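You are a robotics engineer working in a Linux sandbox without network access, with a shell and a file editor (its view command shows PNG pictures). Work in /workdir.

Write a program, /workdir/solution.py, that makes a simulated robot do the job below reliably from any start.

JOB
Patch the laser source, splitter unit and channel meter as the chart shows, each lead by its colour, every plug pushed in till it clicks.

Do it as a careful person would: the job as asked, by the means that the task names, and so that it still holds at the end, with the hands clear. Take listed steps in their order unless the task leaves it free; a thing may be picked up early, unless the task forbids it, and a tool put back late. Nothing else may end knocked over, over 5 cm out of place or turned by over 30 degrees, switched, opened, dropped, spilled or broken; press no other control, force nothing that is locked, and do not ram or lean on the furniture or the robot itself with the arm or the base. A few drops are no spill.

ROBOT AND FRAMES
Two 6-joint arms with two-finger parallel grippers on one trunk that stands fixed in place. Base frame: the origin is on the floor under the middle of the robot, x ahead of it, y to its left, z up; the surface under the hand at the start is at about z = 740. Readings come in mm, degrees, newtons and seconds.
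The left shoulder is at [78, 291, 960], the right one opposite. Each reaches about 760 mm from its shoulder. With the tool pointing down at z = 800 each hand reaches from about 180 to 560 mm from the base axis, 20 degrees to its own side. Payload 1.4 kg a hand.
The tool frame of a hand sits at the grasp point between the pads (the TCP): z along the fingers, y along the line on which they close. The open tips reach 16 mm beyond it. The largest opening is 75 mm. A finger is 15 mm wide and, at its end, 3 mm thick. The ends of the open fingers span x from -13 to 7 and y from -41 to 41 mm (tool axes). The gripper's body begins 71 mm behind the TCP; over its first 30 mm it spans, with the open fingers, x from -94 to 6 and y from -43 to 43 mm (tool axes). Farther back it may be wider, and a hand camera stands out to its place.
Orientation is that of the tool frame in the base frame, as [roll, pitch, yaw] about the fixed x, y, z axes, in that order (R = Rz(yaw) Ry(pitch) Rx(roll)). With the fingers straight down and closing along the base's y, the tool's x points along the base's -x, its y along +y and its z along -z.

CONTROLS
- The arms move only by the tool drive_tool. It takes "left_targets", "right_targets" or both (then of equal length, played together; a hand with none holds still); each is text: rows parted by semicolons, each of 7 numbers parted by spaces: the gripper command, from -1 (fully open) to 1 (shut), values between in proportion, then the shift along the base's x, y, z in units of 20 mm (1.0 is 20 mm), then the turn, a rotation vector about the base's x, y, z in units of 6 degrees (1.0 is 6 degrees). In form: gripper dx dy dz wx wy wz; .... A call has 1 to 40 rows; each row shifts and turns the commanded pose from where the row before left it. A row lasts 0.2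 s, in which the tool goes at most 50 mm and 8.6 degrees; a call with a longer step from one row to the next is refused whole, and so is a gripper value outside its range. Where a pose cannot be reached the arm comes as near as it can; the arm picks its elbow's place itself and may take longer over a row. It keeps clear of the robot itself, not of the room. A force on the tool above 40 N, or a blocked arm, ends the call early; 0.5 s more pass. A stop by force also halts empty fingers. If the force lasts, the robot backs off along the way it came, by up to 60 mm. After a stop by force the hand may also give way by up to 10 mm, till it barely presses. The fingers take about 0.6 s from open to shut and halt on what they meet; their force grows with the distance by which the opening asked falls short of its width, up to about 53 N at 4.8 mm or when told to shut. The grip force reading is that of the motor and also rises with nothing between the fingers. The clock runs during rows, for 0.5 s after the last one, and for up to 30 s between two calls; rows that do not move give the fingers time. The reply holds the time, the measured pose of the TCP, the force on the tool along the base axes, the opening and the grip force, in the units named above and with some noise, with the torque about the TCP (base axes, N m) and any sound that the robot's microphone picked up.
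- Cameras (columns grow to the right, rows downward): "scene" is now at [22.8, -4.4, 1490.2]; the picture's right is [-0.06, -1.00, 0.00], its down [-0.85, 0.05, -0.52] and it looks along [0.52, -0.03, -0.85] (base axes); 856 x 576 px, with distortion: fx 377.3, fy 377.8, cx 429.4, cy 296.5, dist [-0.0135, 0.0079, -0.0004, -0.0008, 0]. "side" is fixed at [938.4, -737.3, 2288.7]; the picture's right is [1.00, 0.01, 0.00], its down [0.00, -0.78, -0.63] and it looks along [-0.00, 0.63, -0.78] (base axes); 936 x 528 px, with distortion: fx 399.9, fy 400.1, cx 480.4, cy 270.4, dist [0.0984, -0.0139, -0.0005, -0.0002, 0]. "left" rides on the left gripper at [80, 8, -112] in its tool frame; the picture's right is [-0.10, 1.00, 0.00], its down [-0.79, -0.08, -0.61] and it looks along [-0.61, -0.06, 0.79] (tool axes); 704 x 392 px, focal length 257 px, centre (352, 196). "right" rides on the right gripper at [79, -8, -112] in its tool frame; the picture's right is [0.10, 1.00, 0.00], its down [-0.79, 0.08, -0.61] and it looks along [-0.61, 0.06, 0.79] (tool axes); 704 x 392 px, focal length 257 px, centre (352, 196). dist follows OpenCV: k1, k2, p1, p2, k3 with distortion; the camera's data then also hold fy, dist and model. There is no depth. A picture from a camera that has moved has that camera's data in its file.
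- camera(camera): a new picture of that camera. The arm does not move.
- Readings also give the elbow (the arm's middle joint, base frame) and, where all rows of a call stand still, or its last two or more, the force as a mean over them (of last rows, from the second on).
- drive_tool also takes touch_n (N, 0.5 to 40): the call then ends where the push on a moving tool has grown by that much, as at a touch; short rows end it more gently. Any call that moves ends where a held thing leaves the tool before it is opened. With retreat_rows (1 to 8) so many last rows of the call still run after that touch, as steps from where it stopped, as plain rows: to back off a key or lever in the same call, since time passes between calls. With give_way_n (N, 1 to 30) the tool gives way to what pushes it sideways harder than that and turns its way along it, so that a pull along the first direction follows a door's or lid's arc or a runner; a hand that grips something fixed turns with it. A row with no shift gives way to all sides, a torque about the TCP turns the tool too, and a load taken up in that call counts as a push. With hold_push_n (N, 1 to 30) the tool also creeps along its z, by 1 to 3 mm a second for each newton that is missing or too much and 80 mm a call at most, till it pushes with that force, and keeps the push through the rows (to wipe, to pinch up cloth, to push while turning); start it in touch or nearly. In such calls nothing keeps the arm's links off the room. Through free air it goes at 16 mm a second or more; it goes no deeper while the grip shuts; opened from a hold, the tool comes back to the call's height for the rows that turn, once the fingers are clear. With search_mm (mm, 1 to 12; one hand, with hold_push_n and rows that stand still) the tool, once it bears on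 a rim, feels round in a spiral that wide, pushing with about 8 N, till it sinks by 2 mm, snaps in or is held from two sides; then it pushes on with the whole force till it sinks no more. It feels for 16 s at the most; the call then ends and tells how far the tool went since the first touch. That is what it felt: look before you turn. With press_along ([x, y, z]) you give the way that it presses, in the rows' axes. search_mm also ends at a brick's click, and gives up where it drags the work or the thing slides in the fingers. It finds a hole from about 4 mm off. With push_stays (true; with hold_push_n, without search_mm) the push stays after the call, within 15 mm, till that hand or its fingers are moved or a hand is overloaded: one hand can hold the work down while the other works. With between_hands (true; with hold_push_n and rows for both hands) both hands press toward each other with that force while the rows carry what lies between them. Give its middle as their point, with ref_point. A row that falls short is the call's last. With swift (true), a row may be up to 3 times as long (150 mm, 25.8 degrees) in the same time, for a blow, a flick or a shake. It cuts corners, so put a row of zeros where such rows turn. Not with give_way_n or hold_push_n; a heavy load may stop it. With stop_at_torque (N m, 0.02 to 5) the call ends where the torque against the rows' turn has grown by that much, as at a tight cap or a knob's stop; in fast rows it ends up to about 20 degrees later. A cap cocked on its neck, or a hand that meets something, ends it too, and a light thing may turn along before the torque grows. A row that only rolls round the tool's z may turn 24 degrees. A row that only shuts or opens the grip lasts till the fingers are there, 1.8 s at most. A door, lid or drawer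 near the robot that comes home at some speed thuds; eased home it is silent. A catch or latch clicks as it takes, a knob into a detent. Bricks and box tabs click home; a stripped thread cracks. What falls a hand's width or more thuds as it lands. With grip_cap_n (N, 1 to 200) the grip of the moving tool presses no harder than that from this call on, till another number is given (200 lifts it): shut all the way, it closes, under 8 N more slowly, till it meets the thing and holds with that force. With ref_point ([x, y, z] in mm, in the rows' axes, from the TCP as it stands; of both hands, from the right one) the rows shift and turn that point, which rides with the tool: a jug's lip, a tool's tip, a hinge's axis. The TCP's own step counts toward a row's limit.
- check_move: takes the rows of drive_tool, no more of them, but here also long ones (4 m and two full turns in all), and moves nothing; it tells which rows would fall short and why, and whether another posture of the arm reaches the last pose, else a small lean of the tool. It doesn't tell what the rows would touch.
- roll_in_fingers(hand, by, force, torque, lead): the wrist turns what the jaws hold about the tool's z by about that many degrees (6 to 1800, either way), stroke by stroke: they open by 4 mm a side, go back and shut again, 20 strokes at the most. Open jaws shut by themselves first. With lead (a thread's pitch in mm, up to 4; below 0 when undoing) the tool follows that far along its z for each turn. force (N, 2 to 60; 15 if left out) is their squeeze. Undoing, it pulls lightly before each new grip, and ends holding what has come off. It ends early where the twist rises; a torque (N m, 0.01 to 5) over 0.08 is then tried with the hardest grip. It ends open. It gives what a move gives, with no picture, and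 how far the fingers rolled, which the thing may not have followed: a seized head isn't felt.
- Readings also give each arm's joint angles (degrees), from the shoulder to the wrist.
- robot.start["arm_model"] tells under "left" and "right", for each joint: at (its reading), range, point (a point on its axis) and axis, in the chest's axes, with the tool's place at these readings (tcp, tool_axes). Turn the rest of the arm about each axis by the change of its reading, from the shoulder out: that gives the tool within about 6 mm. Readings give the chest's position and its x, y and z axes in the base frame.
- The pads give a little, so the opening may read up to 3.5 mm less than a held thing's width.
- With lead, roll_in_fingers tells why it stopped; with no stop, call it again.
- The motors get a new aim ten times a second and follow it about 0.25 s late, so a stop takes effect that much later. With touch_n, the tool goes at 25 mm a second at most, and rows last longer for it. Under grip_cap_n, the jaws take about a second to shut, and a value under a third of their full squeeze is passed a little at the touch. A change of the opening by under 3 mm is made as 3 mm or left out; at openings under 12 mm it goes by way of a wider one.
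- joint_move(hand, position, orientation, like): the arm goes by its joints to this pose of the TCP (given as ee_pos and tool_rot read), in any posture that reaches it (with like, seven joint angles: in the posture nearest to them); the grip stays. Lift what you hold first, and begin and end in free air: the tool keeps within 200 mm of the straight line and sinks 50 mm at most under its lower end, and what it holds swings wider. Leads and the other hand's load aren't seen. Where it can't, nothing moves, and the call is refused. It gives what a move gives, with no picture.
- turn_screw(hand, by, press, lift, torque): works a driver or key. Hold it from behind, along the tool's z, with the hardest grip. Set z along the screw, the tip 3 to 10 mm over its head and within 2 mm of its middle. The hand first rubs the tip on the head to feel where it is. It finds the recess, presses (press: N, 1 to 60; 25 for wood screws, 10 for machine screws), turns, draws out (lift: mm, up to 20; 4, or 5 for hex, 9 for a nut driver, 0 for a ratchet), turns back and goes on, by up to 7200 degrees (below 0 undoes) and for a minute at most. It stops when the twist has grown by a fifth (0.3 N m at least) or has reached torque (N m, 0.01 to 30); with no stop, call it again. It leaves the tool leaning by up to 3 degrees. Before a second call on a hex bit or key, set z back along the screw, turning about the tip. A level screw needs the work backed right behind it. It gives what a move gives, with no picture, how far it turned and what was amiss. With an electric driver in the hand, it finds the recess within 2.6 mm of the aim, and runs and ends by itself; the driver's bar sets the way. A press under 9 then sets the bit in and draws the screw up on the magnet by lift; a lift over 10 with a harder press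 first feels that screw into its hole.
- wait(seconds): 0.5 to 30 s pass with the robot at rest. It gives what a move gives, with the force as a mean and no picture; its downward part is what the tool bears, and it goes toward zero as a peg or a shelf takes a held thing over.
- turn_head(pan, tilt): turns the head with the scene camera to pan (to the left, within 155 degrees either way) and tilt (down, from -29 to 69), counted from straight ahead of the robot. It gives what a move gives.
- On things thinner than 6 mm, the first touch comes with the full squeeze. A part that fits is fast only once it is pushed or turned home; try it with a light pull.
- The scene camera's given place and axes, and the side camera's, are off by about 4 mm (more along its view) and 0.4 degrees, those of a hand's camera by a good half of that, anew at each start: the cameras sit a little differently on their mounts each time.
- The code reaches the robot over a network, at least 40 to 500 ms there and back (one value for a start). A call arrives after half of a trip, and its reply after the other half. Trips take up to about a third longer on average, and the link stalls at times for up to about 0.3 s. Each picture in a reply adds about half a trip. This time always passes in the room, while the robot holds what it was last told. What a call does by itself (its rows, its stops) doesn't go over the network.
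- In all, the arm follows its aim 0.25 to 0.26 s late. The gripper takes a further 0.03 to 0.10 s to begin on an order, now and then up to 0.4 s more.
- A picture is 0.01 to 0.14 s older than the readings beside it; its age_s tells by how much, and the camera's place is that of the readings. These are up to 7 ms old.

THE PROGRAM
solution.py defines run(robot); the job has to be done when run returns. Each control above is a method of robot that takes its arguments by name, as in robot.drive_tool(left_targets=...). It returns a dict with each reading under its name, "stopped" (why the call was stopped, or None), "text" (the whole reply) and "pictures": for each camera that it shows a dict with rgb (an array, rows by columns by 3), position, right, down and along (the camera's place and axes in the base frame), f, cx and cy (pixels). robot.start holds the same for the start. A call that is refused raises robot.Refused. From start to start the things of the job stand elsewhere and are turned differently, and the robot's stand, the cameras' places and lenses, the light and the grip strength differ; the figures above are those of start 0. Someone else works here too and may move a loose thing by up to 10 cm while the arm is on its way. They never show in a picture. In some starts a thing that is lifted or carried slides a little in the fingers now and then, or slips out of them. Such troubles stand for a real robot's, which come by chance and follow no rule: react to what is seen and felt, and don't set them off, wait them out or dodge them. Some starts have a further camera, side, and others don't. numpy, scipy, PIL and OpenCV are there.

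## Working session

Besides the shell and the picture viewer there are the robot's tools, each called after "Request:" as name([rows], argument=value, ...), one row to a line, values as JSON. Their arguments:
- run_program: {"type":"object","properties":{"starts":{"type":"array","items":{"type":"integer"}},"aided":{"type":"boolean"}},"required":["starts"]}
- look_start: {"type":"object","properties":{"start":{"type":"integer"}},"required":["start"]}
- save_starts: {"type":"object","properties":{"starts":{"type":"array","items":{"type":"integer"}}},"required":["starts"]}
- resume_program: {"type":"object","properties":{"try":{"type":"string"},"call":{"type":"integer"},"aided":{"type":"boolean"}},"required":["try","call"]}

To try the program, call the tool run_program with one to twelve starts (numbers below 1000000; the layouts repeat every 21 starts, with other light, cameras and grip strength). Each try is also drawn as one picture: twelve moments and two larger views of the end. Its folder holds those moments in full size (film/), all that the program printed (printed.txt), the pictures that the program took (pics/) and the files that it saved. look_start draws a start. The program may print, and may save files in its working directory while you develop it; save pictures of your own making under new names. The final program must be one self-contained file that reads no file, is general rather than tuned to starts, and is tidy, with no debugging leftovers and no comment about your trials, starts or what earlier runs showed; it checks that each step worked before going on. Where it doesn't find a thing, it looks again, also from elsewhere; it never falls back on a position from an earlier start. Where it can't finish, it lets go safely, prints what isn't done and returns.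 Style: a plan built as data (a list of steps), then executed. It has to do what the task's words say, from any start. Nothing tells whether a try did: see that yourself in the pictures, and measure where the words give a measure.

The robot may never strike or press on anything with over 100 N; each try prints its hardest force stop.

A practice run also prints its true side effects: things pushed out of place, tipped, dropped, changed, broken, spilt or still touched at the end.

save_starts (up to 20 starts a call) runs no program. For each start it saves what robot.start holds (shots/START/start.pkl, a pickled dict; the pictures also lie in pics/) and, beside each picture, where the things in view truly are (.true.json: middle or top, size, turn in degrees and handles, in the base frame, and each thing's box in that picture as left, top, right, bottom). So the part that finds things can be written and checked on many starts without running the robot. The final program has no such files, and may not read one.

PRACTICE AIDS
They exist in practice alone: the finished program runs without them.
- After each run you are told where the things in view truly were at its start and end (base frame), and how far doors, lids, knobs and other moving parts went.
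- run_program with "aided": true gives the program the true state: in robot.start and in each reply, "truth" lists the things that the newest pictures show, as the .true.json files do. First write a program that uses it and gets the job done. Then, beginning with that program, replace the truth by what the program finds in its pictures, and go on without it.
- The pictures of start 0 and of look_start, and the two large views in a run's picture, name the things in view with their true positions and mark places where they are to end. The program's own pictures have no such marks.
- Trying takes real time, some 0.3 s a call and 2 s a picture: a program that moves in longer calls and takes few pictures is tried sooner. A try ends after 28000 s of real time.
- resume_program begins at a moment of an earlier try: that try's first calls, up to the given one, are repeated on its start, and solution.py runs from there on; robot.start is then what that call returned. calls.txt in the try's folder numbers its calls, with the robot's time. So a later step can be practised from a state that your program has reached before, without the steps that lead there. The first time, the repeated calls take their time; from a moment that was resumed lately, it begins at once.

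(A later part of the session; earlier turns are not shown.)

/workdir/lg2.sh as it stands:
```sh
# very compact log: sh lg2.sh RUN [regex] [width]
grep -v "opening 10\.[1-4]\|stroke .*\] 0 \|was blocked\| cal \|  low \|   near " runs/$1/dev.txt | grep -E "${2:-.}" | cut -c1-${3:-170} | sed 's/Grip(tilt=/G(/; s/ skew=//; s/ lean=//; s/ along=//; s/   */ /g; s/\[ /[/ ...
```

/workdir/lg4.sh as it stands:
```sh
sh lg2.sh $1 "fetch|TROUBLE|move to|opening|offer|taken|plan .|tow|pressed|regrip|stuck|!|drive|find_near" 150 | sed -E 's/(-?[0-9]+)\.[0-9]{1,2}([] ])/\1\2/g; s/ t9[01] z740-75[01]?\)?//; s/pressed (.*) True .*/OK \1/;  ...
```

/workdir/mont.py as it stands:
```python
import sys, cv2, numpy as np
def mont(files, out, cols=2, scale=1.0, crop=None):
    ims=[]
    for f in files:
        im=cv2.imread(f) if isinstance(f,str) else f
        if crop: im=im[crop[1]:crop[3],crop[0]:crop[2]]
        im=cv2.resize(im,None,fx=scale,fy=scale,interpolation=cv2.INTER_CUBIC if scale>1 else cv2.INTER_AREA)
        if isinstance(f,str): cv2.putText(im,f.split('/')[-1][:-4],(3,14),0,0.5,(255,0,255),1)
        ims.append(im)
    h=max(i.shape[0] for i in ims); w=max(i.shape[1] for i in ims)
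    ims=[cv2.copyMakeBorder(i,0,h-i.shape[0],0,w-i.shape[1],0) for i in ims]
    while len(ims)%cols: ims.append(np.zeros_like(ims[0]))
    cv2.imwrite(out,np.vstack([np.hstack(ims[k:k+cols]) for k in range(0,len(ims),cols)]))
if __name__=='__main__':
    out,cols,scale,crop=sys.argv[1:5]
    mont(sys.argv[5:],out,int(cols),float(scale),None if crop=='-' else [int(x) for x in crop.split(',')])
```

```bash
cd /workdir && cat src/d_bench.py src/e_grip.py
```

```text
# ---------------------------------------------------------------- learning an arm's errors

# Places of the TCP (y toward the arm's own side, from the middle of its stretch), yaw and tilt.
CALIBRATION_POSES = [((-130, 70, 140), 0, 38), ((-90, 140, 110), 0, 35), ((-70, 60, 75), 0, 35),
                     ((-90, 0, 110), 0, 35), ((-150, 60, 110), -40, 25), ((-150, 10, 110), 40, 25),
                     ((-200, 50, 130), 0, 20)]


def find_panel(hand, guess):
    """Look along the bench until the row of ports shows, and take a first fix from it."""
    for x, y, z in ((-160, 60, 170), (-160, 180, 170), (-160, -60, 170), (-120, 120, 150), (-200, 0, 200)):
        hand.calibration = Calibration(hand.chain, hand.mount, guess)
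        tool = pose((x, hand.side * y - 0.5 * guess[1], z), tool_axes(0, 38))
        if hand.solve(tool) is None:
            continue
        hand.go(tool)
        view = hand.look()
        sightings = find_port_row(view)
        if sightings:
            kept = fit_camera(view, sightings, *hand.calibration.expect(view.joints))
            if len(kept) >= 14:
                hand.calibration.learn(view, kept, rounds=4)
                return
    raise Trouble(f"the {hand.name} camera does not find the row of ports")


def learn_fingertips(hand, views):
    """Tie the camera's seat to the open fingers, whose tips show in all its pictures."""
    lights = [view.rgb.max(2) for view in views]
    lights += [np.max(lights, axis=0)] * 3
    view = views[0].without_pixels()
    view.camera = hand.calibration.seat()
    sightings = []
    for point in (FINGERTIP, FINGERTIP * [1, -1, 1]):
        pixels = [pixel for pixel in (fingertip_pixel(view, light, point) for light in lights) if pixel is not None]
        if not pixels:
            raise Trouble(f"the {hand.name} camera does not show the fingertips")
        sightings += point_sightings(point, np.median(pixels, axis=0), 0.7)
    hand.calibration.finger_sightings = (view, np.array(sightings))
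    hand.calibration.refit(2)


def calibrate(hand, guess):
    """Learn an arm's errors, its camera's colour cast and the look of the labels."""
    find_panel(hand, guess)
    middle = np.clip(hand.calibration.shoulder_place()[1] - hand.side * 270, -220, 100)
    views = []
    for (x, y, z), yaw, tilt in CALIBRATION_POSES:
        tool = pose((x, middle + hand.side * y, z), tool_axes(hand.side * yaw, tilt))
        if hand.solve(tool) is not None:
            hand.go(tool)
            views.append(hand.look())
            hand.calibration.refit(1)
    views = [view for view in views if view.placed]
    if len(views) < 4:
        raise Trouble(f"the {hand.name} camera shows the ports from too few places")
    learn_fingertips(hand, views)
    for view in views:
        view.camera, covariance = hand.calibration.expect(view.joints)
        if hand.panel.locate(view, covariance) is not None:
            hand.panel.collect_labels(view)
    hand.panel.settle_labels()
    bench = np.vstack([view.rgb[10:60, 200:500].reshape(-1, 3) for view in views])
    hand.white = np.median(bench, axis=0)


# ---------------------------------------------------------------- the chart

def read_chart(view):
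    """The colour of each port, from the ten lines that leave the chart's row of ports."""
    face, pixels = view.flatten(view.rgb, (340, -50, 140), -EY, -turn("y", 25) @ EZ, (640, 220), 1.0)
    face = cv2.blur(face, (1, 5))
    paper = cv2.medianBlur(np.clip(face, 1, 255).astype(np.uint8), 15).astype(np.float32) + 1
    stripes = tints(100 * face / paper, np.ones(3))
    strongest = np.max(list(stripes.values()), axis=0) * view.holds(pixels)
    peaks = (strongest > 6) & (strongest == cv2.dilate(strongest, np.ones((1, 15))))
    names = np.array(list(stripes))[np.argmax(list(stripes.values()), axis=0)]
    readings = Counter()
    for row_names, row_peaks in zip(names, peaks):
        columns = np.nonzero(row_peaks)[0]
        for first in range(len(columns) - len(PORTS) + 1):
            lines = columns[first:first + len(PORTS)]
            gaps = np.diff(lines) / np.median(np.diff(lines))
            spaced = np.all(gaps[[0, 5]] > 1.4) and np.all(np.abs(np.delete(gaps, [0, 5]) - 1) < 0.25)
            if spaced and set(Counter(row_names[lines]).values()) == {2}:
                readings[tuple(map(str, row_names[lines]))] += 1
    for colours, votes in readings.most_common(1):
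        if votes >= 4 and votes > 0.7 * sum(readings.values()):
            return dict(zip(PORTS, colours))
    return None


# ---------------------------------------------------------------- the bench

class Bench:
    """What lies on the bench, as last seen: the loose plugs, and a map of the leads' colours."""
    CORNER = np.array([-400.0, -700.0])
    SHAPE = (520, 1400)
    UNSEEN, BARE = -1, 0
    NUMBERS = {colour: number for number, colour in enumerate(HUES, 1)}

    def __init__(self, panel):
        self.panel = panel
        self.sighted = {colour: [] for colour in HUES}
        self.map = np.full(self.SHAPE, self.UNSEEN, np.int8)
        cells = np.moveaxis(np.indices(self.SHAPE), 0, -1) + self.CORNER
        self.points = np.dstack([cells, np.full(self.SHAPE, 2.0)])

    def boxes(self):
        """What stands up from the bench: the units, their ports and the plugs in them."""
        return UNITS + [port_point(name) + [(-52, -6, -8), (0, 6, 5)] for name in self.panel.filled]

    def overhang_at(self, points):
        """How deep these points lie under the leads that come down from the ports."""
        aside = np.abs(points[..., 1:2] - [PORTS[name] for name in self.panel.filled]).min(-1, initial=100)
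        return np.clip(np.minimum(26 - aside, points[..., 0] + 140), 0, 15)

    def update(self, view):
        """Take in the leads and the loose plugs that this view shows, and give those plugs."""
        pixels = view.project(self.points).astype(np.float32)
        marks = np.zeros(view.grey.shape, np.int16)
        for colour, number in self.NUMBERS.items():
            marks[coloured(view, colour)] = number
        marks[view.hidden] = self.UNSEEN
        seen = cv2.remap(marks, pixels[..., 0], pixels[..., 1], cv2.INTER_NEAREST, borderValue=self.UNSEEN)
        near = np.linalg.norm(self.points - view.camera[:3, 3], axis=-1) < min(480, 2.2 * view.camera[2, 3])
        fresh = near & (seen != self.UNSEEN)
        self.map[fresh] = seen[fresh]
        found = {colour: lying_plugs(view, colour, self.boxes()) for colour in HUES}
        for colour, plugs in found.items():
            self.sighted[colour] = plugs + [old for old in self.sighted[colour] if not self.gone(colour, old)
                                            and all(apart(old, plug) > 30 for plug in plugs)]
        return found

    def gone(self, colour, plug):
        marks = self.marks_at(place(plug, corners(np.arange(-40, 1), np.arange(-14, 15), (0,))))
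        return np.mean(marks == self.UNSEEN) < 0.2 and np.mean(marks == self.NUMBERS[colour]) < 0.05

    def count_loose(self, colour):
        return 2 - list(self.panel.filled.values()).count(colour)

    def loose(self, colour):
        return self.sighted[colour][:self.count_loose(colour)]

    def forget(self, colour, plug):
        self.sighted[colour] = [other for other in self.sighted[colour] if apart(other, plug) > 30]

    def cells(self, points):
        cells = np.clip(np.round(points[..., :2] - self.CORNER).astype(int), 0, np.array(self.SHAPE) - 1)
        return cells[..., 0], cells[..., 1]

    def marks_at(self, points):
        return self.map[self.cells(points)]

    def foreign_at(self, colour, points):
        marks = self.marks_at(points)
        return (marks > self.BARE) & (marks != self.NUMBERS[colour])

    def covered(self, colour, plug):
        """Whether another lead runs along on top of this plug."""
        strip = place(plug, corners(np.arange(-34, -4), np.arange(-5, 6), (0,)))
        return self.foreign_at(colour, strip).reshape(30, -1).any(1).mean() > 0.6

    def clearance_at(self, colour, points):
        """How far these points lie from other leads, from this one's other plug and from what has not been seen."""
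        free = (self.map == self.BARE) | (self.map == self.NUMBERS[colour])
        for plug in self.loose(colour):
            free[self.cells(place(plug, corners(np.arange(-70, 1), (-5, 5), (0,))))] = False
        return cv2.distanceTransform(free.astype(np.uint8), cv2.DIST_L2, 5)[self.cells(points)]


# ---------------------------------------------------------------- ways to take a plug

# The hand's tilt along the plug, its turn off the plug's heading (the pads turn the plug as they shut),
# its lean to the side, and the place along the plug.
Grip = namedtuple("Grip", "tilt skew lean along")
FRONT, BODY, BOOT = -9.0, -22.5, -41.0
PAD = np.array([-2.0, 0.0, 8.0])
PLUGGING_GRIPS = [Grip(tilt, skew, 0, BODY) for tilt, skew in product((35, 30, 40, 25), (0, -12, 12, -24, 24))]
MOVING_GRIPS = ([Grip(tilt, skew, 0, along) for tilt, skew, along
                 in product((20, 5), (0, -20, 20, 180, 160, -160), (BODY, -14, BOOT))]
                + [Grip(35, skew, 0, along) for skew, along in product((180, 160, -160), (BODY, -14, FRONT))]
                + [Grip(3, skew, lean, along) for skew, lean, along
                   in product((0, 180), (-10, 10, -17, 17), (BODY, -14, BOOT))]
                + [Grip(3, skew, lean, BOOT) for skew, lean in product((0, 180), (-24, 24, -31, 31))])
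# A plug on its narrow side is taken by its front, which leaves room for the other hand behind.
GIVING_GRIPS = [Grip(3, skew, 0, FRONT) for skew in (0, -12, 12)]
TRAVEL_Z = 130.0
HOVER_Z = 105.0
CARRY_Z = 100.0
LEAD_LENGTH = 400.0
LEAD_SPAN = 385.0  # seen from above, with one end in a port
TOW_Z = 150.0
TOW_SPAN = 360.0


def grip_gape(grip):
    return round((15 if grip.along == BOOT else 20) - abs(grip.lean) / 8 + 18 * abs(np.sin(np.radians(grip.skew))))


def grip_frame(plug, grip):
    """The frame on the plug's axis, midway between the pads."""
    middle = place(plug, [grip.along, 0, 0]) * [1, 1, 0] + LYING_Z * EZ
    return pose(middle, turn("z", heading(plug) + grip.skew) @ turn("x", grip.lean))


def fingertip_height(tool, gape):
    return place(tool, np.vstack(finger_parts(gape)[:2]))[:, 2].min()


def grip_pose(plug, grip):
    """The tool's pose with the open fingers on the bench on both sides of the plug."""
    frame, axes = grip_frame(plug, grip), tool_axes(0, grip.tilt)
    tool = frame @ pose(-axes @ PAD * EX, axes)
    tool[:3, 3] -= frame[:3, 2] * fingertip_height(tool, grip_gape(grip)) / frame[2, 2]
    return tool


def hover_pose(hand, plug, grip):
    """A pose over the plug, turned as for this grip, from which the camera looks down on it and under the ports."""
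    x, y, _ = place(plug, PLUG_MIDDLE)
    frame = pose((min(x, -35) if UNITS[0][0][1] < y < UNITS[0][1][1] else x, y, 0), turn("z", heading(plug) + grip.skew))
    for height, tilt in product((HOVER_Z, HOVER_Z - 10), (8, 20, grip.tilt)):
        tool = frame @ pose((-1.5 * (tilt - 8), 0, height), tool_axes(0, tilt))
        if hand.solve(tool) is not None:
            return tool
    return None


def raised(tool, height):
    """A pose on the way down to this one: the way runs along the pads, and straight down at its end."""
    return pose(min(height, 5) * EZ + max(height - 5, 0) * up_the_pads(tool)) @ tool


def held_pose(plug, tool, grip):
    """Where the plug will lie in the tool frame once the pads have turned it."""
    lying = np.linalg.inv(tool) @ plug
    ahead = tool[:3, :3].T @ turn("z", heading(plug)) @ EX * [1, 0, 1]
    ahead, side = ahead / np.linalg.norm(ahead), np.sign(lying[1, 1]) * EY
    middle = place(lying, [grip.along, 0, 0]) * [1, 0, 1]
    return pose(middle, np.transpose([ahead, side, np.cross(ahead, side)])) @ pose(-grip.along * EX)


def plain_hold(tilt):
    """The plug in the tool frame after a square grip at this tilt."""
    plug, grip = pose(LYING_Z * EZ), Grip(tilt, 0, 0, BODY)
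    return held_pose(plug, grip_pose(plug, grip), grip)


def port_hold(tilt, along=BODY):
    """The plug in the tool frame after a grip off the bench, with the pads' middle on its axis."""
    axes = tool_axes(0, tilt)
    return np.linalg.inv(pose(along * EX - axes @ PAD, axes))


def at_port(port, held, x, height=0.0):
    """The tool's pose with the held plug in line with a port and its nose at x."""
    return pose(port_point(port) + [x, 0, height]) @ np.linalg.inv(held)


def reaches_port(hand, port, held):
    """Whether the hand can bring the held plug to the port, with some bend left in the elbow to push."""
    return all(hand.solve(at_port(port, held, *spot)) is not None for spot in ((16, 0), (-14, 0), (-14, 45)))


def reaches_down(hand, tool):
    return all(hand.solve(raised(tool, height)) is not None for height in (-8, 55))


def has_room(bench, tool, gape, margin):
    """Whether the hand gets down to this pose clear of the units and the plugs in them."""
    for height in (0, 5, 17, 30, 43, 55):
        points = place(raised(tool, height), hand_points(gape))
        near = (points[:, 0] > -52 - margin) & (points[:, 2] < TOP_Z + margin)
        if inside(points[near], bench.boxes(), margin).any():
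            return False
    return True


def wall_bound(bench, plug, margin):
    """Whether the plug lies so near the units that no upright hand has room to take it."""
    grips = [Grip(tilt, skew, 0, BODY) for tilt, skew in ((30, 0), (5, 0), (35, -24), (35, 24))]
    return not any(has_room(bench, grip_pose(plug, grip), grip_gape(grip), margin) for grip in grips)


def dragged(plug, end, span=LEAD_SPAN):
    """Where a loose plug comes to lie when its lead's other end is carried to this point."""
    boot = place(plug, BOOT_END)
    way = (boot - end) * [1, 1, 0]
    excess = np.linalg.norm(way) - span
    if excess <= 0:
        return plug
    swing = wrapped(np.degrees(np.arctan2(way[1], way[0])) - heading(plug)) * (1 - np.exp(-excess / 50))
    return pose(boot - way * excess / np.linalg.norm(way), turn("z", heading(plug) + swing)) @ pose(-BOOT_END)


def likeness(grip, failed):
    """What it costs a grip to be like one that has failed."""
    return 4.5 * max(1 - abs(grip.along - failed.along) / 15, 0) + 2 * (grip.skew == failed.skew) + (grip == failed)


def leads_under(bench, colour, plug, grip):
    """How much of other leads lies where the fingers come down."""
    # A lead that hangs above the plug shows, and so is mapped, farther ahead than it is.
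    width = grip_gape(grip) / 2 + 4
    under = corners(np.arange(-11, 26), np.arange(-width, width + 0.1), (0,))
    return bench.foreign_at(colour, place(grip_frame(plug, grip), under)) @ np.where(under[:, 0] < 12, 0.1, 0.03)


def run_in(bench, colour, plug, grip):
    """What other leads cost a grip, and from how far ahead the fingers slide in to push crossing ones back."""
    ways = [(leads_under(bench, colour, plug, grip), 0)]
    if ways[0][0] > 1.5 and not grip.lean:
        for distance in (8 - grip.along, 24 - grip.along):
            ahead = plug @ pose(distance * EX)
            if has_room(bench, grip_pose(ahead, grip), grip_gape(grip), 6):
                ways.append((0.3 * ways[0][0] + leads_under(bench, colour, ahead, grip) + distance / 40, distance))
    return min(ways)


def grip_cost(bench, colour, plug, grip, margin):
    """How awkward a grip is, mostly for other leads under the fingers; endless if the hand has no room."""
    if not has_room(bench, grip_pose(plug, grip), grip_gape(grip), margin):
        return np.inf
    skew = abs(np.sin(np.radians(grip.skew)))
    unusual = abs(grip.lean) / 10 + abs(grip.tilt - 34) / 15 + (grip.along != BODY) + (grip.along == BOOT)
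    return run_in(bench, colour, plug, grip)[0] + 5 * skew + unusual


def brush_poses(plug, skew, side, height):
    """Poses that take the shut fingertips down beside a plug, over it at this height, and on along the bench."""
    axes = turn("z", heading(plug) + skew) @ tool_axes(0, 0)
    path = ((-22, 50), (-22, 12), (-14, height), (-3, height), (10, height), (17, 2), (42, 2), (45, 60))
    return [pose(place(plug, [-17, side * y, 0]) * [1, 1, 0] + (16 + z) * EZ, axes) for y, z in path]
```

```bash
cd /workdir && cat src/bb_plug.py src/c_hand.py
```

```text
# ---------------------------------------------------------------- a plug in a picture

HUES = {"red": 2.0, "orange": 21.0, "yellow": 56.0, "green": 143.0, "blue": -138.0}


def block(front, back, width, height, chamfer):
    """The corners of a bar with cut edges."""
    ring = [(y * (width / 2 - cut), z * (height / 2 - chamfer + cut))
            for y in (-1, 1) for z in (-1, 1) for cut in (0, chamfer)]
    ends = [(y * (width / 2 - chamfer), z * (height / 2 - chamfer)) for y in (-1, 1) for z in (-1, 1)]
    return np.array([(x, *spot) for x in (front - chamfer, back + chamfer) for spot in ring]
                    + [(x, *spot) for x in (front, back) for spot in ends])


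def cone(front, back, front_radius, back_radius):
    angles = np.arange(16) * np.pi / 8
    return np.array([(x, radius * np.cos(angle), radius * np.sin(angle))
                     for x, radius in ((front, front_radius), (back, back_radius)) for angle in angles])


# The plug's frame: the origin in the middle of the nose's end, x forward, z up as it lies.
PLUG_PARTS = [block(0, -9.2, 8.5, 7.1, 0.3), block(-9.2, -30.8, 11, 9.8, 0.8), cone(-30.8, -55, 3.75, 1.95)]
PARTS_ON_SIDE = [part[:, [0, 2, 1]] for part in PLUG_PARTS]
PLUG_MIDDLE = np.array([-18.0, 0.0, 0.0])
BOOT_END = np.array([-55.0, 0.0, 0.0])
LYING_Z = 4.9
LYING_SPREADS = (6, 6, 0.6, 1, 2, 12)
WORK_AREA = [(-320, -560, 0), (130, 370, 10)]


def heading(frame):
    return np.degrees(np.arctan2(frame[1, 0], frame[0, 0]))


def apart(plug, other):
    return np.linalg.norm(place(plug, PLUG_MIDDLE) - place(other, PLUG_MIDDLE))


def tints(rgb, white):
    """For each lead colour, how strongly each pixel shows it."""
    red, green, blue = np.moveaxis(rgb * (white.mean() / white), -1, 0)
    chroma = np.dstack([red - (green + blue) / 2, 0.866 * (green - blue)]).astype(np.float32)
    smooth = cv2.GaussianBlur(chroma, (0, 0), 0.8)
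    hue = np.degrees(np.arctan2(smooth[..., 1], smooth[..., 0]))
    offs = np.array([np.abs(wrapped(hue - own)) for own in HUES.values()])
    return {colour: np.maximum(chroma @ np.float32([np.cos(np.radians(own)), np.sin(np.radians(own))]), 0)
            * (off <= np.minimum(offs.min(0), 22)) for (colour, own), off in zip(HUES.items(), offs)}


def coloured(view, colour):
    """The pixels that are more than half covered by something of this colour."""
    tint = view.tints[colour]
    return (tint > 8 + 0.15 * view.grey) & (tint > 0.4 * cv2.dilate(tint, np.ones((3, 3))))


def outline(view, plug, parts, front):
    """Points of the plug, behind this front, that make its outline in this view, and the outward way at each."""
    corners = [view.project(place(plug, part)).astype(np.float32) for part in parts]
    hulls = [cv2.convexHull(pixels, returnPoints=False)[:, 0] for pixels in corners]
    points, normals = [], []
    for index, (part, pixels, hull) in enumerate(zip(parts, corners, hulls)):
        others = [corners[other][hulls[other]] for other in range(len(hulls)) if other != index]
        for first, second in zip(hull, np.roll(hull, -1)):
            way = pixels[second] - pixels[first]
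            count = min(int(np.linalg.norm(way) / 1.5), 12)
            for share in (np.arange(count) + 0.5) / max(count, 1):
                normal = np.array([way[1], -way[0]]) / np.linalg.norm(way)
                beyond = tuple(map(float, pixels[first] + share * way + normal))
                point = part[first] + share * (part[second] - part[first])
                if -54 < point[0] < front and all(cv2.pointPolygonTest(other, beyond, True) < -1 for other in others):
                    points.append(point)
                    normals.append(normal)
    return np.reshape(points, (-1, 3)), np.reshape(normals, (-1, 2))


def outline_sightings(view, colour, plug, radius, parts, front):
    """Sightings of the plug's outline within so many pixels of where it should be, and how many were sought."""
    points, normals = outline(view, plug, parts, front)
    starts = view.project(place(plug, points))
    offsets = np.arange(-radius - 1.5, radius + 1.6, 0.5)
    pixels = starts[:, None] + offsets[:, None] * normals[:, None]
    shown = view.holds(pixels).all(1)
    found = []
    if shown.any():
        profiles = view.sample(view.tints[colour], pixels[shown])
        for point, normal, start, profile in zip(points[shown], normals[shown], starts[shown], profiles):
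            inside, outside = profile[:-6], profile[6:]
            level = (inside + outside) / 2
            crossings = np.nonzero((inside > 10) & (outside < 0.35 * inside)
                                   & (profile[3:-3] >= level) & (profile[4:-2] < level))[0]
            if len(crossings):
                at = crossings[np.argmin(np.abs(offsets[crossings + 3]))]
                offset = offsets[at + 3] + 0.5 * (profile[at + 3] - level[at]) / (profile[at + 3] - profile[at + 4])
                found.append([*point, *normal, normal @ start + offset, 0.5 if point[0] > -31.5 else 1.0])
    return np.reshape(found, (-1, 7)), len(points)


def fit_plug(view, colour, expected, spreads, radii, parts=PLUG_PARTS, front=1.0):
    """The plug's pose near the expected one, and the share of its outline that shows there.

    The spreads are those of shifts along, and turns about, the plug's own axes.
    """
    axes = np.kron(np.eye(2), expected[:3, :3])
    covariance = axes @ np.diag(np.square(spreads)) @ axes.T
    plug, share = expected, 0.0
    for radius in radii:
        sightings, sought = outline_sightings(view, colour, plug, radius, parts, front)
        if len(sightings) < 6:
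            return plug, 0.0

        def misses_at(plugs):
            return sighting_misses(view, sightings, np.linalg.inv(plugs) @ view.camera)

        plug = fit_pose(misses_at, plug, expected, covariance, (2.0 * radius, radius, 1.5))
        share = np.sum(np.abs(misses_at(plug)) < 1.7) / sought
    return plug, share


def fit_lying(view, colour, expected, spreads, radii):
    """The same for a plug on the bench, with the share counted out of what other leads leave open.

    The plug may lie on its narrow side and so seem farther off than it is.
    """
    plug, share = fit_plug(view, colour, expected, spreads, radii)
    other, other_share = fit_plug(view, colour, expected, spreads, radii, PARTS_ON_SIDE)
    if plug[2, 3] < expected[2, 3] - 0.6 and other_share > share - 0.03 and other[2, 3] < LYING_Z + 1.5:
        plug, share = other, other_share
    silhouette = draw_parts(view, [place(plug, part) for part in PLUG_PARTS], view.grey.shape) > 0
    covered = sum(coloured(view, lead)[silhouette].sum() for lead in HUES if lead != colour)
    return plug, share / max(1 - covered / max(silhouette.sum(), 1), 0.5)


def draw_parts(view, parts, shape, corner=(0, 0)):
    """The silhouette of some convex parts, in a picture whose top left pixel is the view's corner."""
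    image = np.zeros(shape, np.uint8)
    for part in parts:
        hull = cv2.convexHull(np.round((view.project(part) - corner) * 8).astype(np.int32))
        cv2.fillConvexPoly(image, hull, 1, shift=3)
    return image


def match_plugs(view, mask, guesses, radius):
    """Each guess with how well its silhouette suits the mask, and the shift in pixels at which it does."""
    pixels = np.concatenate([view.project(place(guess, np.vstack(PLUG_PARTS))) for guess in guesses])
    corner = np.floor(pixels.min(0)) - 3
    size = np.minimum(np.ceil(pixels.max(0) - corner) + 4, 400).astype(int)
    columns, rows = (np.arange(-radius, count + radius) + low for count, low in zip(size, corner))
    grid = np.float32(np.meshgrid(columns, rows))
    window = cv2.remap(mask.astype(np.float32), grid[0], grid[1], cv2.INTER_NEAREST)
    matches = []
    for guess in guesses:
        template = draw_parts(view, [place(guess, part) for part in PLUG_PARTS], size[::-1], corner)
        scores = cv2.matchTemplate(window, template.astype(np.float32), cv2.TM_CCOEFF_NORMED)
        _, score, _, spot = cv2.minMaxLoc(scores)
        matches.append((score, guess, np.array(spot) - radius))
    return sorted(matches, key=lambda match: -match[0])


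def lying_plugs(view, colour, boxes):
    """The poses of the plugs of this colour that lie on the bench in this view, the clearest first."""
    mask = coloured(view, colour)
    radii = cv2.distanceTransform(mask.astype(np.uint8), cv2.DIST_L2, 5)
    rows, columns = np.nonzero((radii > 2.2) & (radii == cv2.dilate(radii, np.ones((9, 9)))))
    order = np.argsort(-radii[rows, columns])
    tried, found = [], []
    for row, column in zip(rows[order], columns[order]):
        middle = view.at_height([column, row], LYING_Z)
        way = middle - view.camera[:3, 3]
        scale = way @ view.camera[:3, 2] / view.focal
        if (not 3.4 < radii[row, column] * scale < 11 or np.linalg.norm(way) > min(520, -4.5 * way[2])
                or not inside(middle, WORK_AREA)
                or any(np.linalg.norm(middle - other) < 16 for other in tried)
                or inside(middle - np.outer(np.arange(0, 1, 0.01), way), boxes).any()):
            continue
        tried.append(middle)
        guesses = [pose(middle, turn("z", yaw)) @ pose(-PLUG_MIDDLE) for yaw in range(0, 360, 12)]
        fits = []
        for _, guess, shift in match_plugs(view, mask, guesses, int(12 / scale))[:3]:
            start = moved(guess, [*(view.at_height(shift + [column, row], LYING_Z) - middle), 0, 0, 0])
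            fits.append(fit_plug(view, colour, start, LYING_SPREADS, (3, 2, 2)))
        plug, share = max(fits, key=lambda fit: fit[1])
        if share > 0.62:
            found.append((plug, share))
            tried += [place(plug, [x, 0, 0]) for x in (-8, -22, -36)]
    return [plug for plug, _ in sorted(found, key=lambda fit: -fit[1])]


def inside(points, boxes, margin=0.0):
    """Which points lie in one of the boxes, each given by its lowest and its highest corner."""
    boxes = np.reshape(boxes, (-1, 2, 3))
    points = np.asarray(points)[..., None, :]
    return ((points > boxes[:, 0] - margin) & (points < boxes[:, 1] + margin)).all(-1).any(-1)


# ---------------------------------------------------------------- a hand

FINGERTIP = np.array([4.6, 39.4, 15.0])
OPEN = 75.0
SHUT = 0.0
STIFFNESS = np.radians([80.0, 80.0, 80.0, 10.0, 10.0, 10.0])  # N m for a degree of each joint
UNITS = ([[(FRONT_X, -285, -50), (212, 200, TOP_Z)]]
         + [[(0, y - 9, PORT_Z - 8), (20, y + 9, PORT_Z + 8)] for y in PORTS.values()])
# The front edge of the plate that carries the arms (x, lowest z, highest z; base frame), and the hand as balls.
PLATE = (155.0, 795.0, 860.0)
HAND_BALLS = np.array([(0, 0, -10, 35), (86, 0, -120, 30), (40, 0, -124, 20), (0, 0, -124, 20), (-90, 35, -70, 20),
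                       (-90, -35, -70, 20), (-45, 0, -100, 42), (-45, 0, -170, 45), (-45, 0, -240, 50)], float)


def corners(xs, ys, zs):
    return np.array([(x, y, z) for x in xs for y in ys for z in zs], float)


def finger_parts(gape):
    """The two fingers and the rack that carries them, as convex parts in the tool frame."""
    finger = np.vstack([corners((-11, 6), (gape / 2, gape / 2 + 3), (16,)),
                        corners((-42, 6), (gape / 2, gape / 2 + 27), (-55,))])
    return [finger, finger * [1, -1, 1], corners((-100, 6), (-45, 45), (-55, -82))]


@lru_cache(maxsize=None)
def hand_points(gape):
    """Points all over the hand, its wrist and its camera, in the tool frame."""
    parts = finger_parts(gape) + [corners((-74, -16), (-29, 29), (-82, -200)),
                                  corners((-85, -5), (-40, 40), (-200, -260)),
                                  corners((-16, 72), (-12, 12), (-119, -128)),
                                  corners((72, 100), (-30, 30), (-105, -135))]
    shares = np.array(list(product(np.linspace(0, 1, 13), repeat=3)))
    shares = shares[((shares == 0) | (shares == 1)).any(1)]
    weights = np.array([np.prod(np.where(corner, shares, 1 - shares), axis=1) for corner in product((0, 1), repeat=3)])
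    return np.vstack([weights.T @ part for part in parts])


def up_the_pads(tool):
    """The steepest way along the pads' faces, scaled to gain a millimetre of height."""
    way = EZ - tool[2, 1] * tool[:3, 1]
    return way / way[2]


def fingertip_pixel(view, light, point):
    """Where the dark tip of a finger ends in a picture with a pale ground."""
    column, row = np.round(view.pixel(point)).astype(int)
    window = light[row - 14:row + 20, column - 16:column + 17]
    dark, pale = np.percentile(window[-6:], 20), np.median(window[:4])
    cover = np.clip((0.85 * pale + 0.15 * dark - window) / max(0.7 * (pale - dark), 1.0), 0, 1)
    count, parts = cv2.connectedComponents((cover > 0.5).astype(np.uint8))
    if count < 2 or pale < dark + 30 or not parts[-3:].any():
        return None
    finger = parts == 1 + np.argmax(np.bincount(parts[-3:].ravel())[1:])
    cover *= cv2.dilate(finger.astype(np.uint8), np.ones((3, 3)))
    rows = np.arange(len(cover))
    end = np.interp(10, np.cumsum(cover.sum(1)), rows + 0.5)
    widths = (np.clip(end - rows + 1.5, 0, 1)[:, None] * cover).sum(0)
    return np.array([column - 16 + widths @ np.arange(len(widths)) / widths.sum(), row - 14 + end])


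class Link:
    """The robot, with its newest readings, the clicks heard so far, and the hands whose aim a stop has moved."""

    def __init__(self, robot):
        self.robot = robot
        self.readings = dict(robot.start)
        self.clicks = 0
        self.adrift = set()

    def call(self, control, **arguments):
        try:
            reply = getattr(self.robot, control)(**arguments)
        except self.robot.Refused as refusal:
            raise Trouble(f"{control} was refused ({refusal})") from refusal
        self.readings.update(reply)
        self.clicks += any(line.startswith("heard") and ("snap" in line or "click" in line)
                           for line in reply.get("text", "").splitlines())
        return reply


class Hand:
    """One arm with its gripper and camera. Poses are true ones, in the panel frame."""

    def __init__(self, link, name, panel):
        self.link, self.name, self.panel = link, name, panel
        self.side = 1 if name == "left" else -1
        self.chain = Chain(link.robot.start, name)
        self.mount = np.linalg.inv(self.read_pose()) @ picture_pose(link.robot.start["pictures"][name])
        self.calibration = Calibration(self.chain, self.mount, PANEL_GUESS)
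        self.aim = self.joints()
        self.trim = np.eye(4)
        self.gape = OPEN
        self.white = None

    def read(self, what):
        return self.link.readings[f"{self.name}_{what}"]

    def read_pose(self):
        return pose(self.read("ee_pos"), turn("xyz", self.read("tool_rot")))

    def joints(self):
        return self.chain.inverse(self.read_pose(), np.array(self.read("joint angles"))[Chain.JOINTS], (0, 0))[0]

    def tool(self):
        """The tool's pose by the readings, trimmed by the last picture taken near here."""
        return self.trim @ self.calibration.tool(self.joints())

    def look(self, loaded=False):
        """A new picture, placed by the panel's marks where it shows enough of them."""
        picture = self.link.call("camera", camera=self.name)["pictures"][self.name]
        joints = self.joints()
        camera, covariance = self.calibration.expect(joints)
        view = View(picture, camera, joints)
        sightings = self.panel.locate(view, covariance * (16 if loaded else 1)) if self.calibration.views else None
        view.placed = sightings is not None
        if view.placed and not loaded:
            self.calibration.learn(view, sightings)
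            self.trim = view.camera @ np.linalg.inv(self.calibration.camera(joints)[0])
        elif not view.placed:
            view.camera = self.trim @ camera
        view.tool = view.camera @ np.linalg.inv(self.calibration.seat())
        if self.white is not None:
            view.tints = tints(view.rgb, self.white)
        parts = [place(view.tool, part) for part in finger_parts(self.read("opening"))]
        view.hidden = cv2.dilate(draw_parts(view, parts, view.grey.shape), np.ones((9, 9))) > 0
        return view

    def solve(self, tool):
        """The joints' readings for a true pose, or None if it is out of reach."""
        way = tool[:3, 3] - self.calibration.shoulder_place()
        swing = -self.side * np.degrees(np.arctan2(way[1], way[0]))
        roll = wrapped(swing + self.side * np.degrees(np.arctan2(-tool[0, 1], tool[1, 1])))
        guess = np.clip([swing, 30, 100, 45, 90, roll], self.chain.low, self.chain.high)
        joints, miss = self.calibration.joints_for(tool, guess)
        x, _, z = place(self.chain.forward(joints), HAND_BALLS[:, :3]).T
        clear = np.hypot(np.maximum(x - PLATE[0], 0), z - np.clip(z, *PLATE[1:])) > HAND_BALLS[:, 3]
        return joints if miss < 1 and clear.all() else None

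    def drive(self, route, speed=30.0, rest=0):
        """Command these joints one after another, at so many mm a row, then stand still for some rows."""
        track = [self.aim]
        for joints in route:
            tools = self.chain.forward(np.linspace(track[-1], joints, 7))
            shift, swing = np.linalg.norm(gap(tools[:-1], tools[1:]).reshape(6, 2, 3), axis=2).max(0)
            count = int(max(6 * shift / speed, 6 * swing / 7.0, np.abs(joints - track[-1]).max() / 8.0)) + 1
            track += list(np.linspace(track[-1], joints, count + 1)[1:])
        track += track[-1:] * rest
        tools = self.chain.forward(np.array(track))
        steps = gap(tools[:-1], tools[1:]) / [20, 20, 20, 6, 6, 6]
        for first in range(0, len(steps), 40):
            rows = ";".join(" ".join(f"{value:.4f}" for value in (1 - 2 * self.gape / OPEN, *step))
                            for step in steps[first:first + 40])
            reply = self.link.call("drive_tool", **{f"{self.name}_targets": rows})
            self.aim = track[min(first + 40, len(steps))]
            short = [key for key in reply if "out of reach" in key]
            LOG('   drive', [reply[key] for key in short]) if short else None
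            if reply["stopped"] or short:
                self.aim = self.joints()
                self.link.adrift = set(HANDS)
                raise Trouble(f"the {self.name} arm stopped: {reply['stopped'] or short[0]}")

    def renew_aim(self):
        """After a stop the aim is known only roughly; in free air, set it to where the arm stands."""
        if self.name in self.link.adrift:
            joints = self.joints()
            with suppress(Trouble):
                self.link.call("joint_move", hand=self.name, position=self.read("ee_pos"),
                               orientation=self.read("tool_rot"), like=self.read("joint angles"))
                LOG('   renew', self.name, (self.aim - joints).round(1), (self.joints() - joints).round(1))
                self.aim = joints
                self.link.adrift.remove(self.name)

    def straight(self, start, end, speed):
        """Joints from start to end that keep the TCP on a straight line."""
        first, last = self.chain.forward(np.array([start, end]))[:, :3, 3]
        count = int(np.linalg.norm(last - first) / (0.9 * speed)) + 1
        route = np.linspace(start, end, count + 1)[1:]
        spots = np.linspace(first, last, count + 1)[1:]
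        return [self.chain.inverse(pose(spot, self.chain.forward(joints)[:3, :3]), joints)[0]
                for joints, spot in zip(route, spots)]

    def route(self, tools, speed):
        """Joints that lead along straight lines through these poses."""
        self.renew_aim()
        route = [self.aim]
        for tool in tools:
            joints = self.solve(tool)
            if joints is None:
                raise Trouble(f"the {self.name} hand cannot reach a pose on its way")
            route += self.straight(route[-1], joints, speed)
        self.trim = np.eye(4)
        return route[1:]

    def go(self, *tools, speed=35.0):
        self.drive(self.route(tools, speed), speed)

    def rise(self, height, speed=25.0):
        """Up to this height, or as near to that as the arm gets. A leaning hand first slides out along its pads."""
        here, tool = self.tool(), self.chain.forward(self.aim)
        if here[2, 3] > height - 5:
            return
        slide = np.clip(min(height, 60) - here[2, 3], 0, 45) * up_the_pads(here)
        route = [self.aim]
        for shift in (slide, slide * [1, 1, 0] + (height - here[2, 3]) * EZ):
            route += self.straight(route[-1], self.chain.inverse(pose(shift) @ tool, route[-1])[0], speed)
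        try:
            self.drive(route[1:], speed)
        except Trouble:
            if self.tool()[2, 3] < min(height - 15, TOP_Z + 15) or self.gape == SHUT and self.read("opening") < 2:
                raise

    def joint_step(self, step):
        """The change of the joints that shifts and turns the tool by this small step."""
        return np.linalg.solve(self.calibration.jacobian(self.joints()), step)

    def nudge(self, step, speed=3.0):
        self.drive([self.aim + self.joint_step(step)], speed)

    def settle(self, tool, tolerance=1.0):
        """Work off what the joints' friction leaves between the tool and this pose."""
        for _ in range(4):
            step = gap(self.tool(), tool)
            if np.abs(step).max() < tolerance:
                break
            self.nudge(0.7 * step, speed=6.0)

    def lag(self):
        """Where the tool stands from the place that it was told."""
        return gap(*self.chain.forward(np.array([self.aim, self.joints()])))[:3]

    def touch_down(self, distance):
        """Sink till something under the hand bears it lightly, which should be after this distance."""
        free = self.lag()[2]
        for step in (distance + 3, 3, 3, 3, 3):
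            self.nudge([0, 0, -step, 0, 0, 0], speed=4.0)
            if self.lag()[2] > free + 3:
                return
        raise Trouble(f"the {self.name} hand does not feel the bench")

    def bent(self, joints, force, point):
        """These joints, overdriven by as much as they give when the hand presses with this force at this point."""
        load = np.concatenate([np.degrees(force), np.cross(point - self.calibration.tool(joints)[:3, 3], force)])
        return joints + self.calibration.jacobian(joints).T @ load / 1000 / STIFFNESS

    def set_gape(self, gape):
        self.gape = gape
        self.drive([], rest=4)

    def release(self):
        if self.gape == SHUT:
            self.set_gape(self.read("opening") + 11)

    def back_off(self):
        """Let go, and draw back along the fingers."""
        self.release()
        self.nudge([*(-45 * self.tool()[:3, 2]), 0, 0, 0], speed=10.0)

    def park(self):
        """Up, then back to the arm's own side."""
        self.rise(150)
        self.renew_aim()
        home = pose((230, self.side * 390, 990), tool_axes(0, 0))
        joints = self.chain.inverse(home, [-25, 0, 100, 80, 90, -25])[0]
        if np.abs(joints - self.aim).max() > 2:
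            self.trim = np.eye(4)
            self.drive(self.straight(self.aim, joints, 40.0), 40.0)

    def pose_to_see(self, camera, target, row=90):
        """The tool's pose that puts the camera here and the target on this row of its picture."""
        way = np.subtract(target, camera)
        seat = self.calibration.seat()
        ray = seat[:3, :3] @ [0, (row - 196) / 257, 1]
        tilt = np.degrees(np.arctan2(np.hypot(*way[:2]), -way[2]) - np.arctan2(-ray[0], ray[2]))
        axes = tool_axes(np.degrees(np.arctan2(way[1], way[0])), tilt)
        return pose(camera - axes @ seat[:3, 3], axes)
```

```bash
cd /workdir && sh lg4.sh 051_start9 | cut -c1-190 | head -150; cat off.py | head -40; ls runs/051_start9 | head -30
```

```text
45 p21 plan D(-96,-198) A(-84,-346) 3(-90,180) C(-129,-289) 4(-171,79) 2(-44,145) 1(-114,216) IN(-219,-230) OUT(-166,278) B(-112,-426)
48 p22 fetch green D [-98 -196 4] -91 right G(35,180,0,-22.5) 0 T(358 -96 745 y-91
56 p24 move to [-151 -178 4] -46 -0.0
67 p25 fetch green D [-150 -183 4] -57 right G(30,0,0,-22.5) 1 T(290 -86 745 y-57
129 p39 OK D
134 p40 fetch orange A [-85 -363 4] -94 right G(25,0,0,-22.5) 0 T(372 -262 745 y-95
182 p50 OK A
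189 p51 find_near [] 0 0.0
195 p53 fetch green 3 [-110 152 4] 81 right G(35,0,0,-22.5) 9 T(344 201 745 y80
261 p68 OK 3
266 p69 fetch blue C [-130 -278 4] -91 right G(20,180,0,-41.0) 3 T(326 -178 745 y-90 t93 z739-752)
276 p71 opening 5.1
277 p71 move to [-151 -206 4] -45 -0.0
290 p72 fetch blue C [-149 -210 4] -52 right G(35,0,0,-22.5) 1 T(290 -114 745 y-52
326 p80 OK C
331 p81 fetch red 4 [-172 81 4] 97 right G(35,0,0,-22.5) 2 T(287 130 745 y97
385 p91 OK 4
390 p92 fetch orange 2 [-64 128 4] 92 right G(35,-12,0,-22.5) 1 T(395 172 746 y3
400 p94 opening 9.0
400 p94 TROUBLE 2 the orange plug lies on its narrow side
407 p95 fetch orange 2 [-60 127 4] 89 left G(3,0,0,-9.0) 0 T(394 174 746 y-1 t91 z739-752)
417 p97 opening 9.0
429 p97 offer -70 -73 45
433 p99 offered 0 [-4 2 1 -1 1. 1] 2.34
444 p101 taken [-2 -2 -0 -0 -0 0]
495 p115 OK 2
507 p119 find_near [] 0 7.75
507 p119 fetch blue 1 [1 -7 4] -49 T(448 80 746 y1303)
507 p119 TROUBLE3 patch no hand can take the blue plug where it lies
509 p120 fetch yellow IN [-219 -231 4] -96 left G(35,0,0,-22.5) 0 T(238 -128 745 y-96
545 p128 OK IN
549 p129 fetch yellow OUT [-167 269 4] 84 left G(35,0,0,-22.5) 0 T(285 317 745 y83
590 p139 OK OUT
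596 p140 fetch red B [-113 -409 4] -84 right G(35,0,0,-22.5) 0 T(338 -309 745 y-84
630 p148 OK B
642 p151 plan 1(1,-7)
646 p152 find_near [] 0 0.54
651 p154 find_near [] 0 6.03
651 p154 fetch blue 1 [0 -7 4] -49 T(447 79 747 y1293)
651 p154 TROUBLE3 clear no hand can take the blue plug where it lies
651 p154 plan 1(1,-8)
653 p155 find_near [] 0 1.93
658 p157 find_near [] 0 6.02
663 p159 find_near [] 0 6.41
668 p161 find_near [] 0 6.37
673 p163 find_near [] 0 6.35
678 p165 find_near [] 0 6.92
678 p165 TROUBLE 1 the blue plug is not where it was seen
683 p167 find_near [] 0 6.78
683 p167 fetch blue 1 [0 -7 4] -49 T(447 79 747 y1293)
683 p167 TROUBLE3 patch no hand can take the blue plug where it lies
691 p170 plan 1(1,-8)
695 p171 find_near [] 0 0.85
700 p173 find_near [] 0 6.53
705 p175 find_near [] 0 6.99
705 p175 fetch blue 1 [0 -6 4] -48 T(447 79 747 y1293)
705 p175 TROUBLE3 clear no hand can take the blue plug where it lies
705 p175 plan 1(0,-7)
707 p176 find_near [] 0 0.7
712 p178 find_near [] 0 5.86
717 p180 find_near [] 0 6.29
717 p180 fetch blue 1 [0 -7 4] -50 T(447 79 747 y1293)
717 p180 TROUBLE3 patch no hand can take the blue plug where it lies
725 p183 plan 1(0,-8)
729 p184 find_near [] 0 1.2
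734 p186 find_near [] 0 6.4
739 p188 find_near [] 0 6.12
744 p190 find_near [] 0 5.69
744 p190 fetch blue 1 [0 -7 4] -49 T(447 79 747 y1293)
744 p190 TROUBLE3 clear no hand can take the blue plug where it lies
744 p190 plan 1(1,-8)
746 p191 find_near [] 0 1.48
751 p193 find_near [] 0 5.4
751 p193 fetch blue 1 [0 -7 4] -49 T(447 79 747 y1293)
751 p193 TROUBLE3 patch no hand can take the blue plug where it lies
import pickle,json,glob,os,sys
from core import *
import core
core.LOG=core.TRUTH=lambda *a:None
from mont import mont
np.set_printoptions(precision=2,suppress=True,linewidth=200)
def pic(fn):
    p=json.load(open(fn[:-4]+'.json')); p['rgb']=cv2.imread(fn)[:,:,::-1].copy(); return p
def folder(run): return glob.glob(f'/workdir/runs/{run}*')[0] if not os.path.isdir(run) else run
def files(run): return [f for f in sorted(glob.glob(folder(run)+'/pics/*.png'),key=lambda f:int(os.path.basename(f).split('_')[0])) if not os.path.basename(f).startswith('000')]
def records(run): return pickle.load(open(folder(run)+'/views.pkl','rb'))
def view(run,n,R=None):
    r=(R or records(run))[n-1]; v=View(pic(files(run)[n-1]),r['camera'],r['joints']); v.tool=r['tool']; v.placed=r['placed']; v.rec=r
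    if r['white'] is not None: v.tints=tints(v.rgb,r['white'])
    parts=[place(v.tool,p) for p in finger_parts(r['opening'])]
    v.hidden=cv2.dilate(draw_parts(v,parts,v.grey.shape),np.ones((9,9)))>0
    return v
def truth_plugs(n,O):
    seen={}
    for f in glob.glob(f'shots/{n}/pics/*.true.json'):
        for t in json.load(open(f))['things']:
            if t['name'].endswith('test plug'): seen[tuple(t['centre'])]=(t['name'].split()[0],pose(np.array(t['centre'])-O+turn('z',t['yaw']+90)@[26.55,0,0],turn('z',t['yaw']+90)))
    return list(seen.values())
def show(run,ns,cols=2,scale=1.0,crop=None,out='v/a.png'):
    F=files(run); ims=[]
    for n in ns:
        im=cv2.imread(F[n-1])
        if crop: im=im[crop[1]:crop[3],crop[0]:crop[2]]
        im=cv2.resize(im[::-1,::-1],None,fx=scale,fy=scale,interpolation=cv2.INTER_CUBIC if scale>1 else cv2.INTER_AREA)
        cv2.putText(im,f'p{n}',(3,16),0,0.6,(255,0,255),2); ims.append(im)
    mont(ims,out,cols)
if __name__=='__main__':
    a=sys.argv
    show(a[1],[int(x) for x in a[2].split(',')],int(a[3]) if len(a)>3 else 2,float(a[4]) if len(a)>4 else 1,[int(x) for x in a[5].split(',')] if len(a)>5 else None)
calls.txt
core_used.py
dev.txt
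drv.txt
film
film.png
pics
printed.txt
solution.py
st_131.pkl
st_143.pkl
st_184.pkl
st_205.pkl
st_263.pkl
st_277.pkl
st_287.pkl
st_299.pkl
st_328.pkl
st_349.pkl
st_387.pkl
st_402.pkl
st_449.pkl
st_45.pkl
st_497.pkl
st_507.pkl
st_519.pkl
st_547.pkl
st_559.pkl
st_56.pkl
st_592.pkl
```

```bash
cd /workdir && python3 off.py 051_start9 19,20,53,69,81,92,95,119 2 1.0
```

```text
(no output)
```

View /workdir/v/a.png

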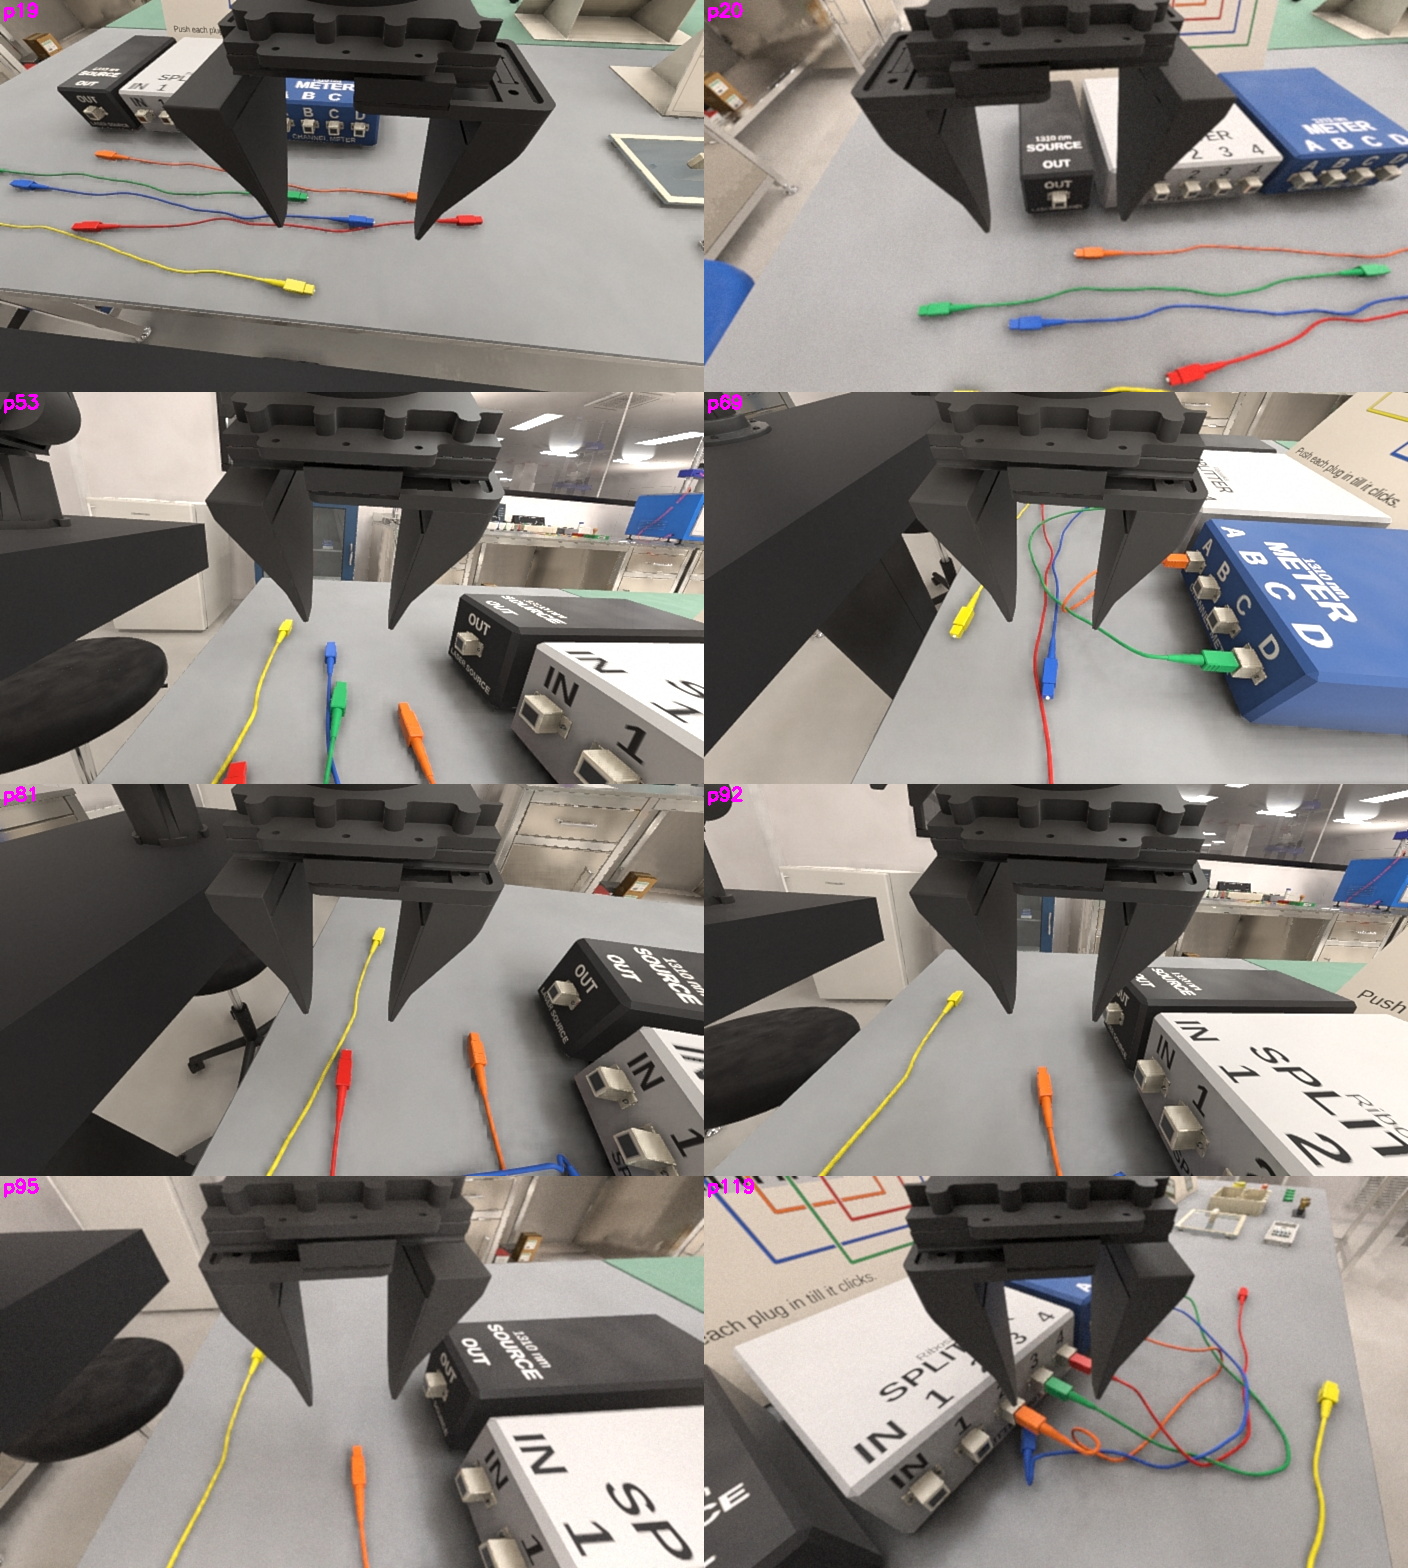

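```bash
cd /workdir && python3 off.py 051_start9 54,55,56,57,58,62,66,68 2 1.0; awk '$1>=190 && $1<=265' runs/051_start9/dev.txt | cut -c1-200 | head -50
```

```text
(no output)
```

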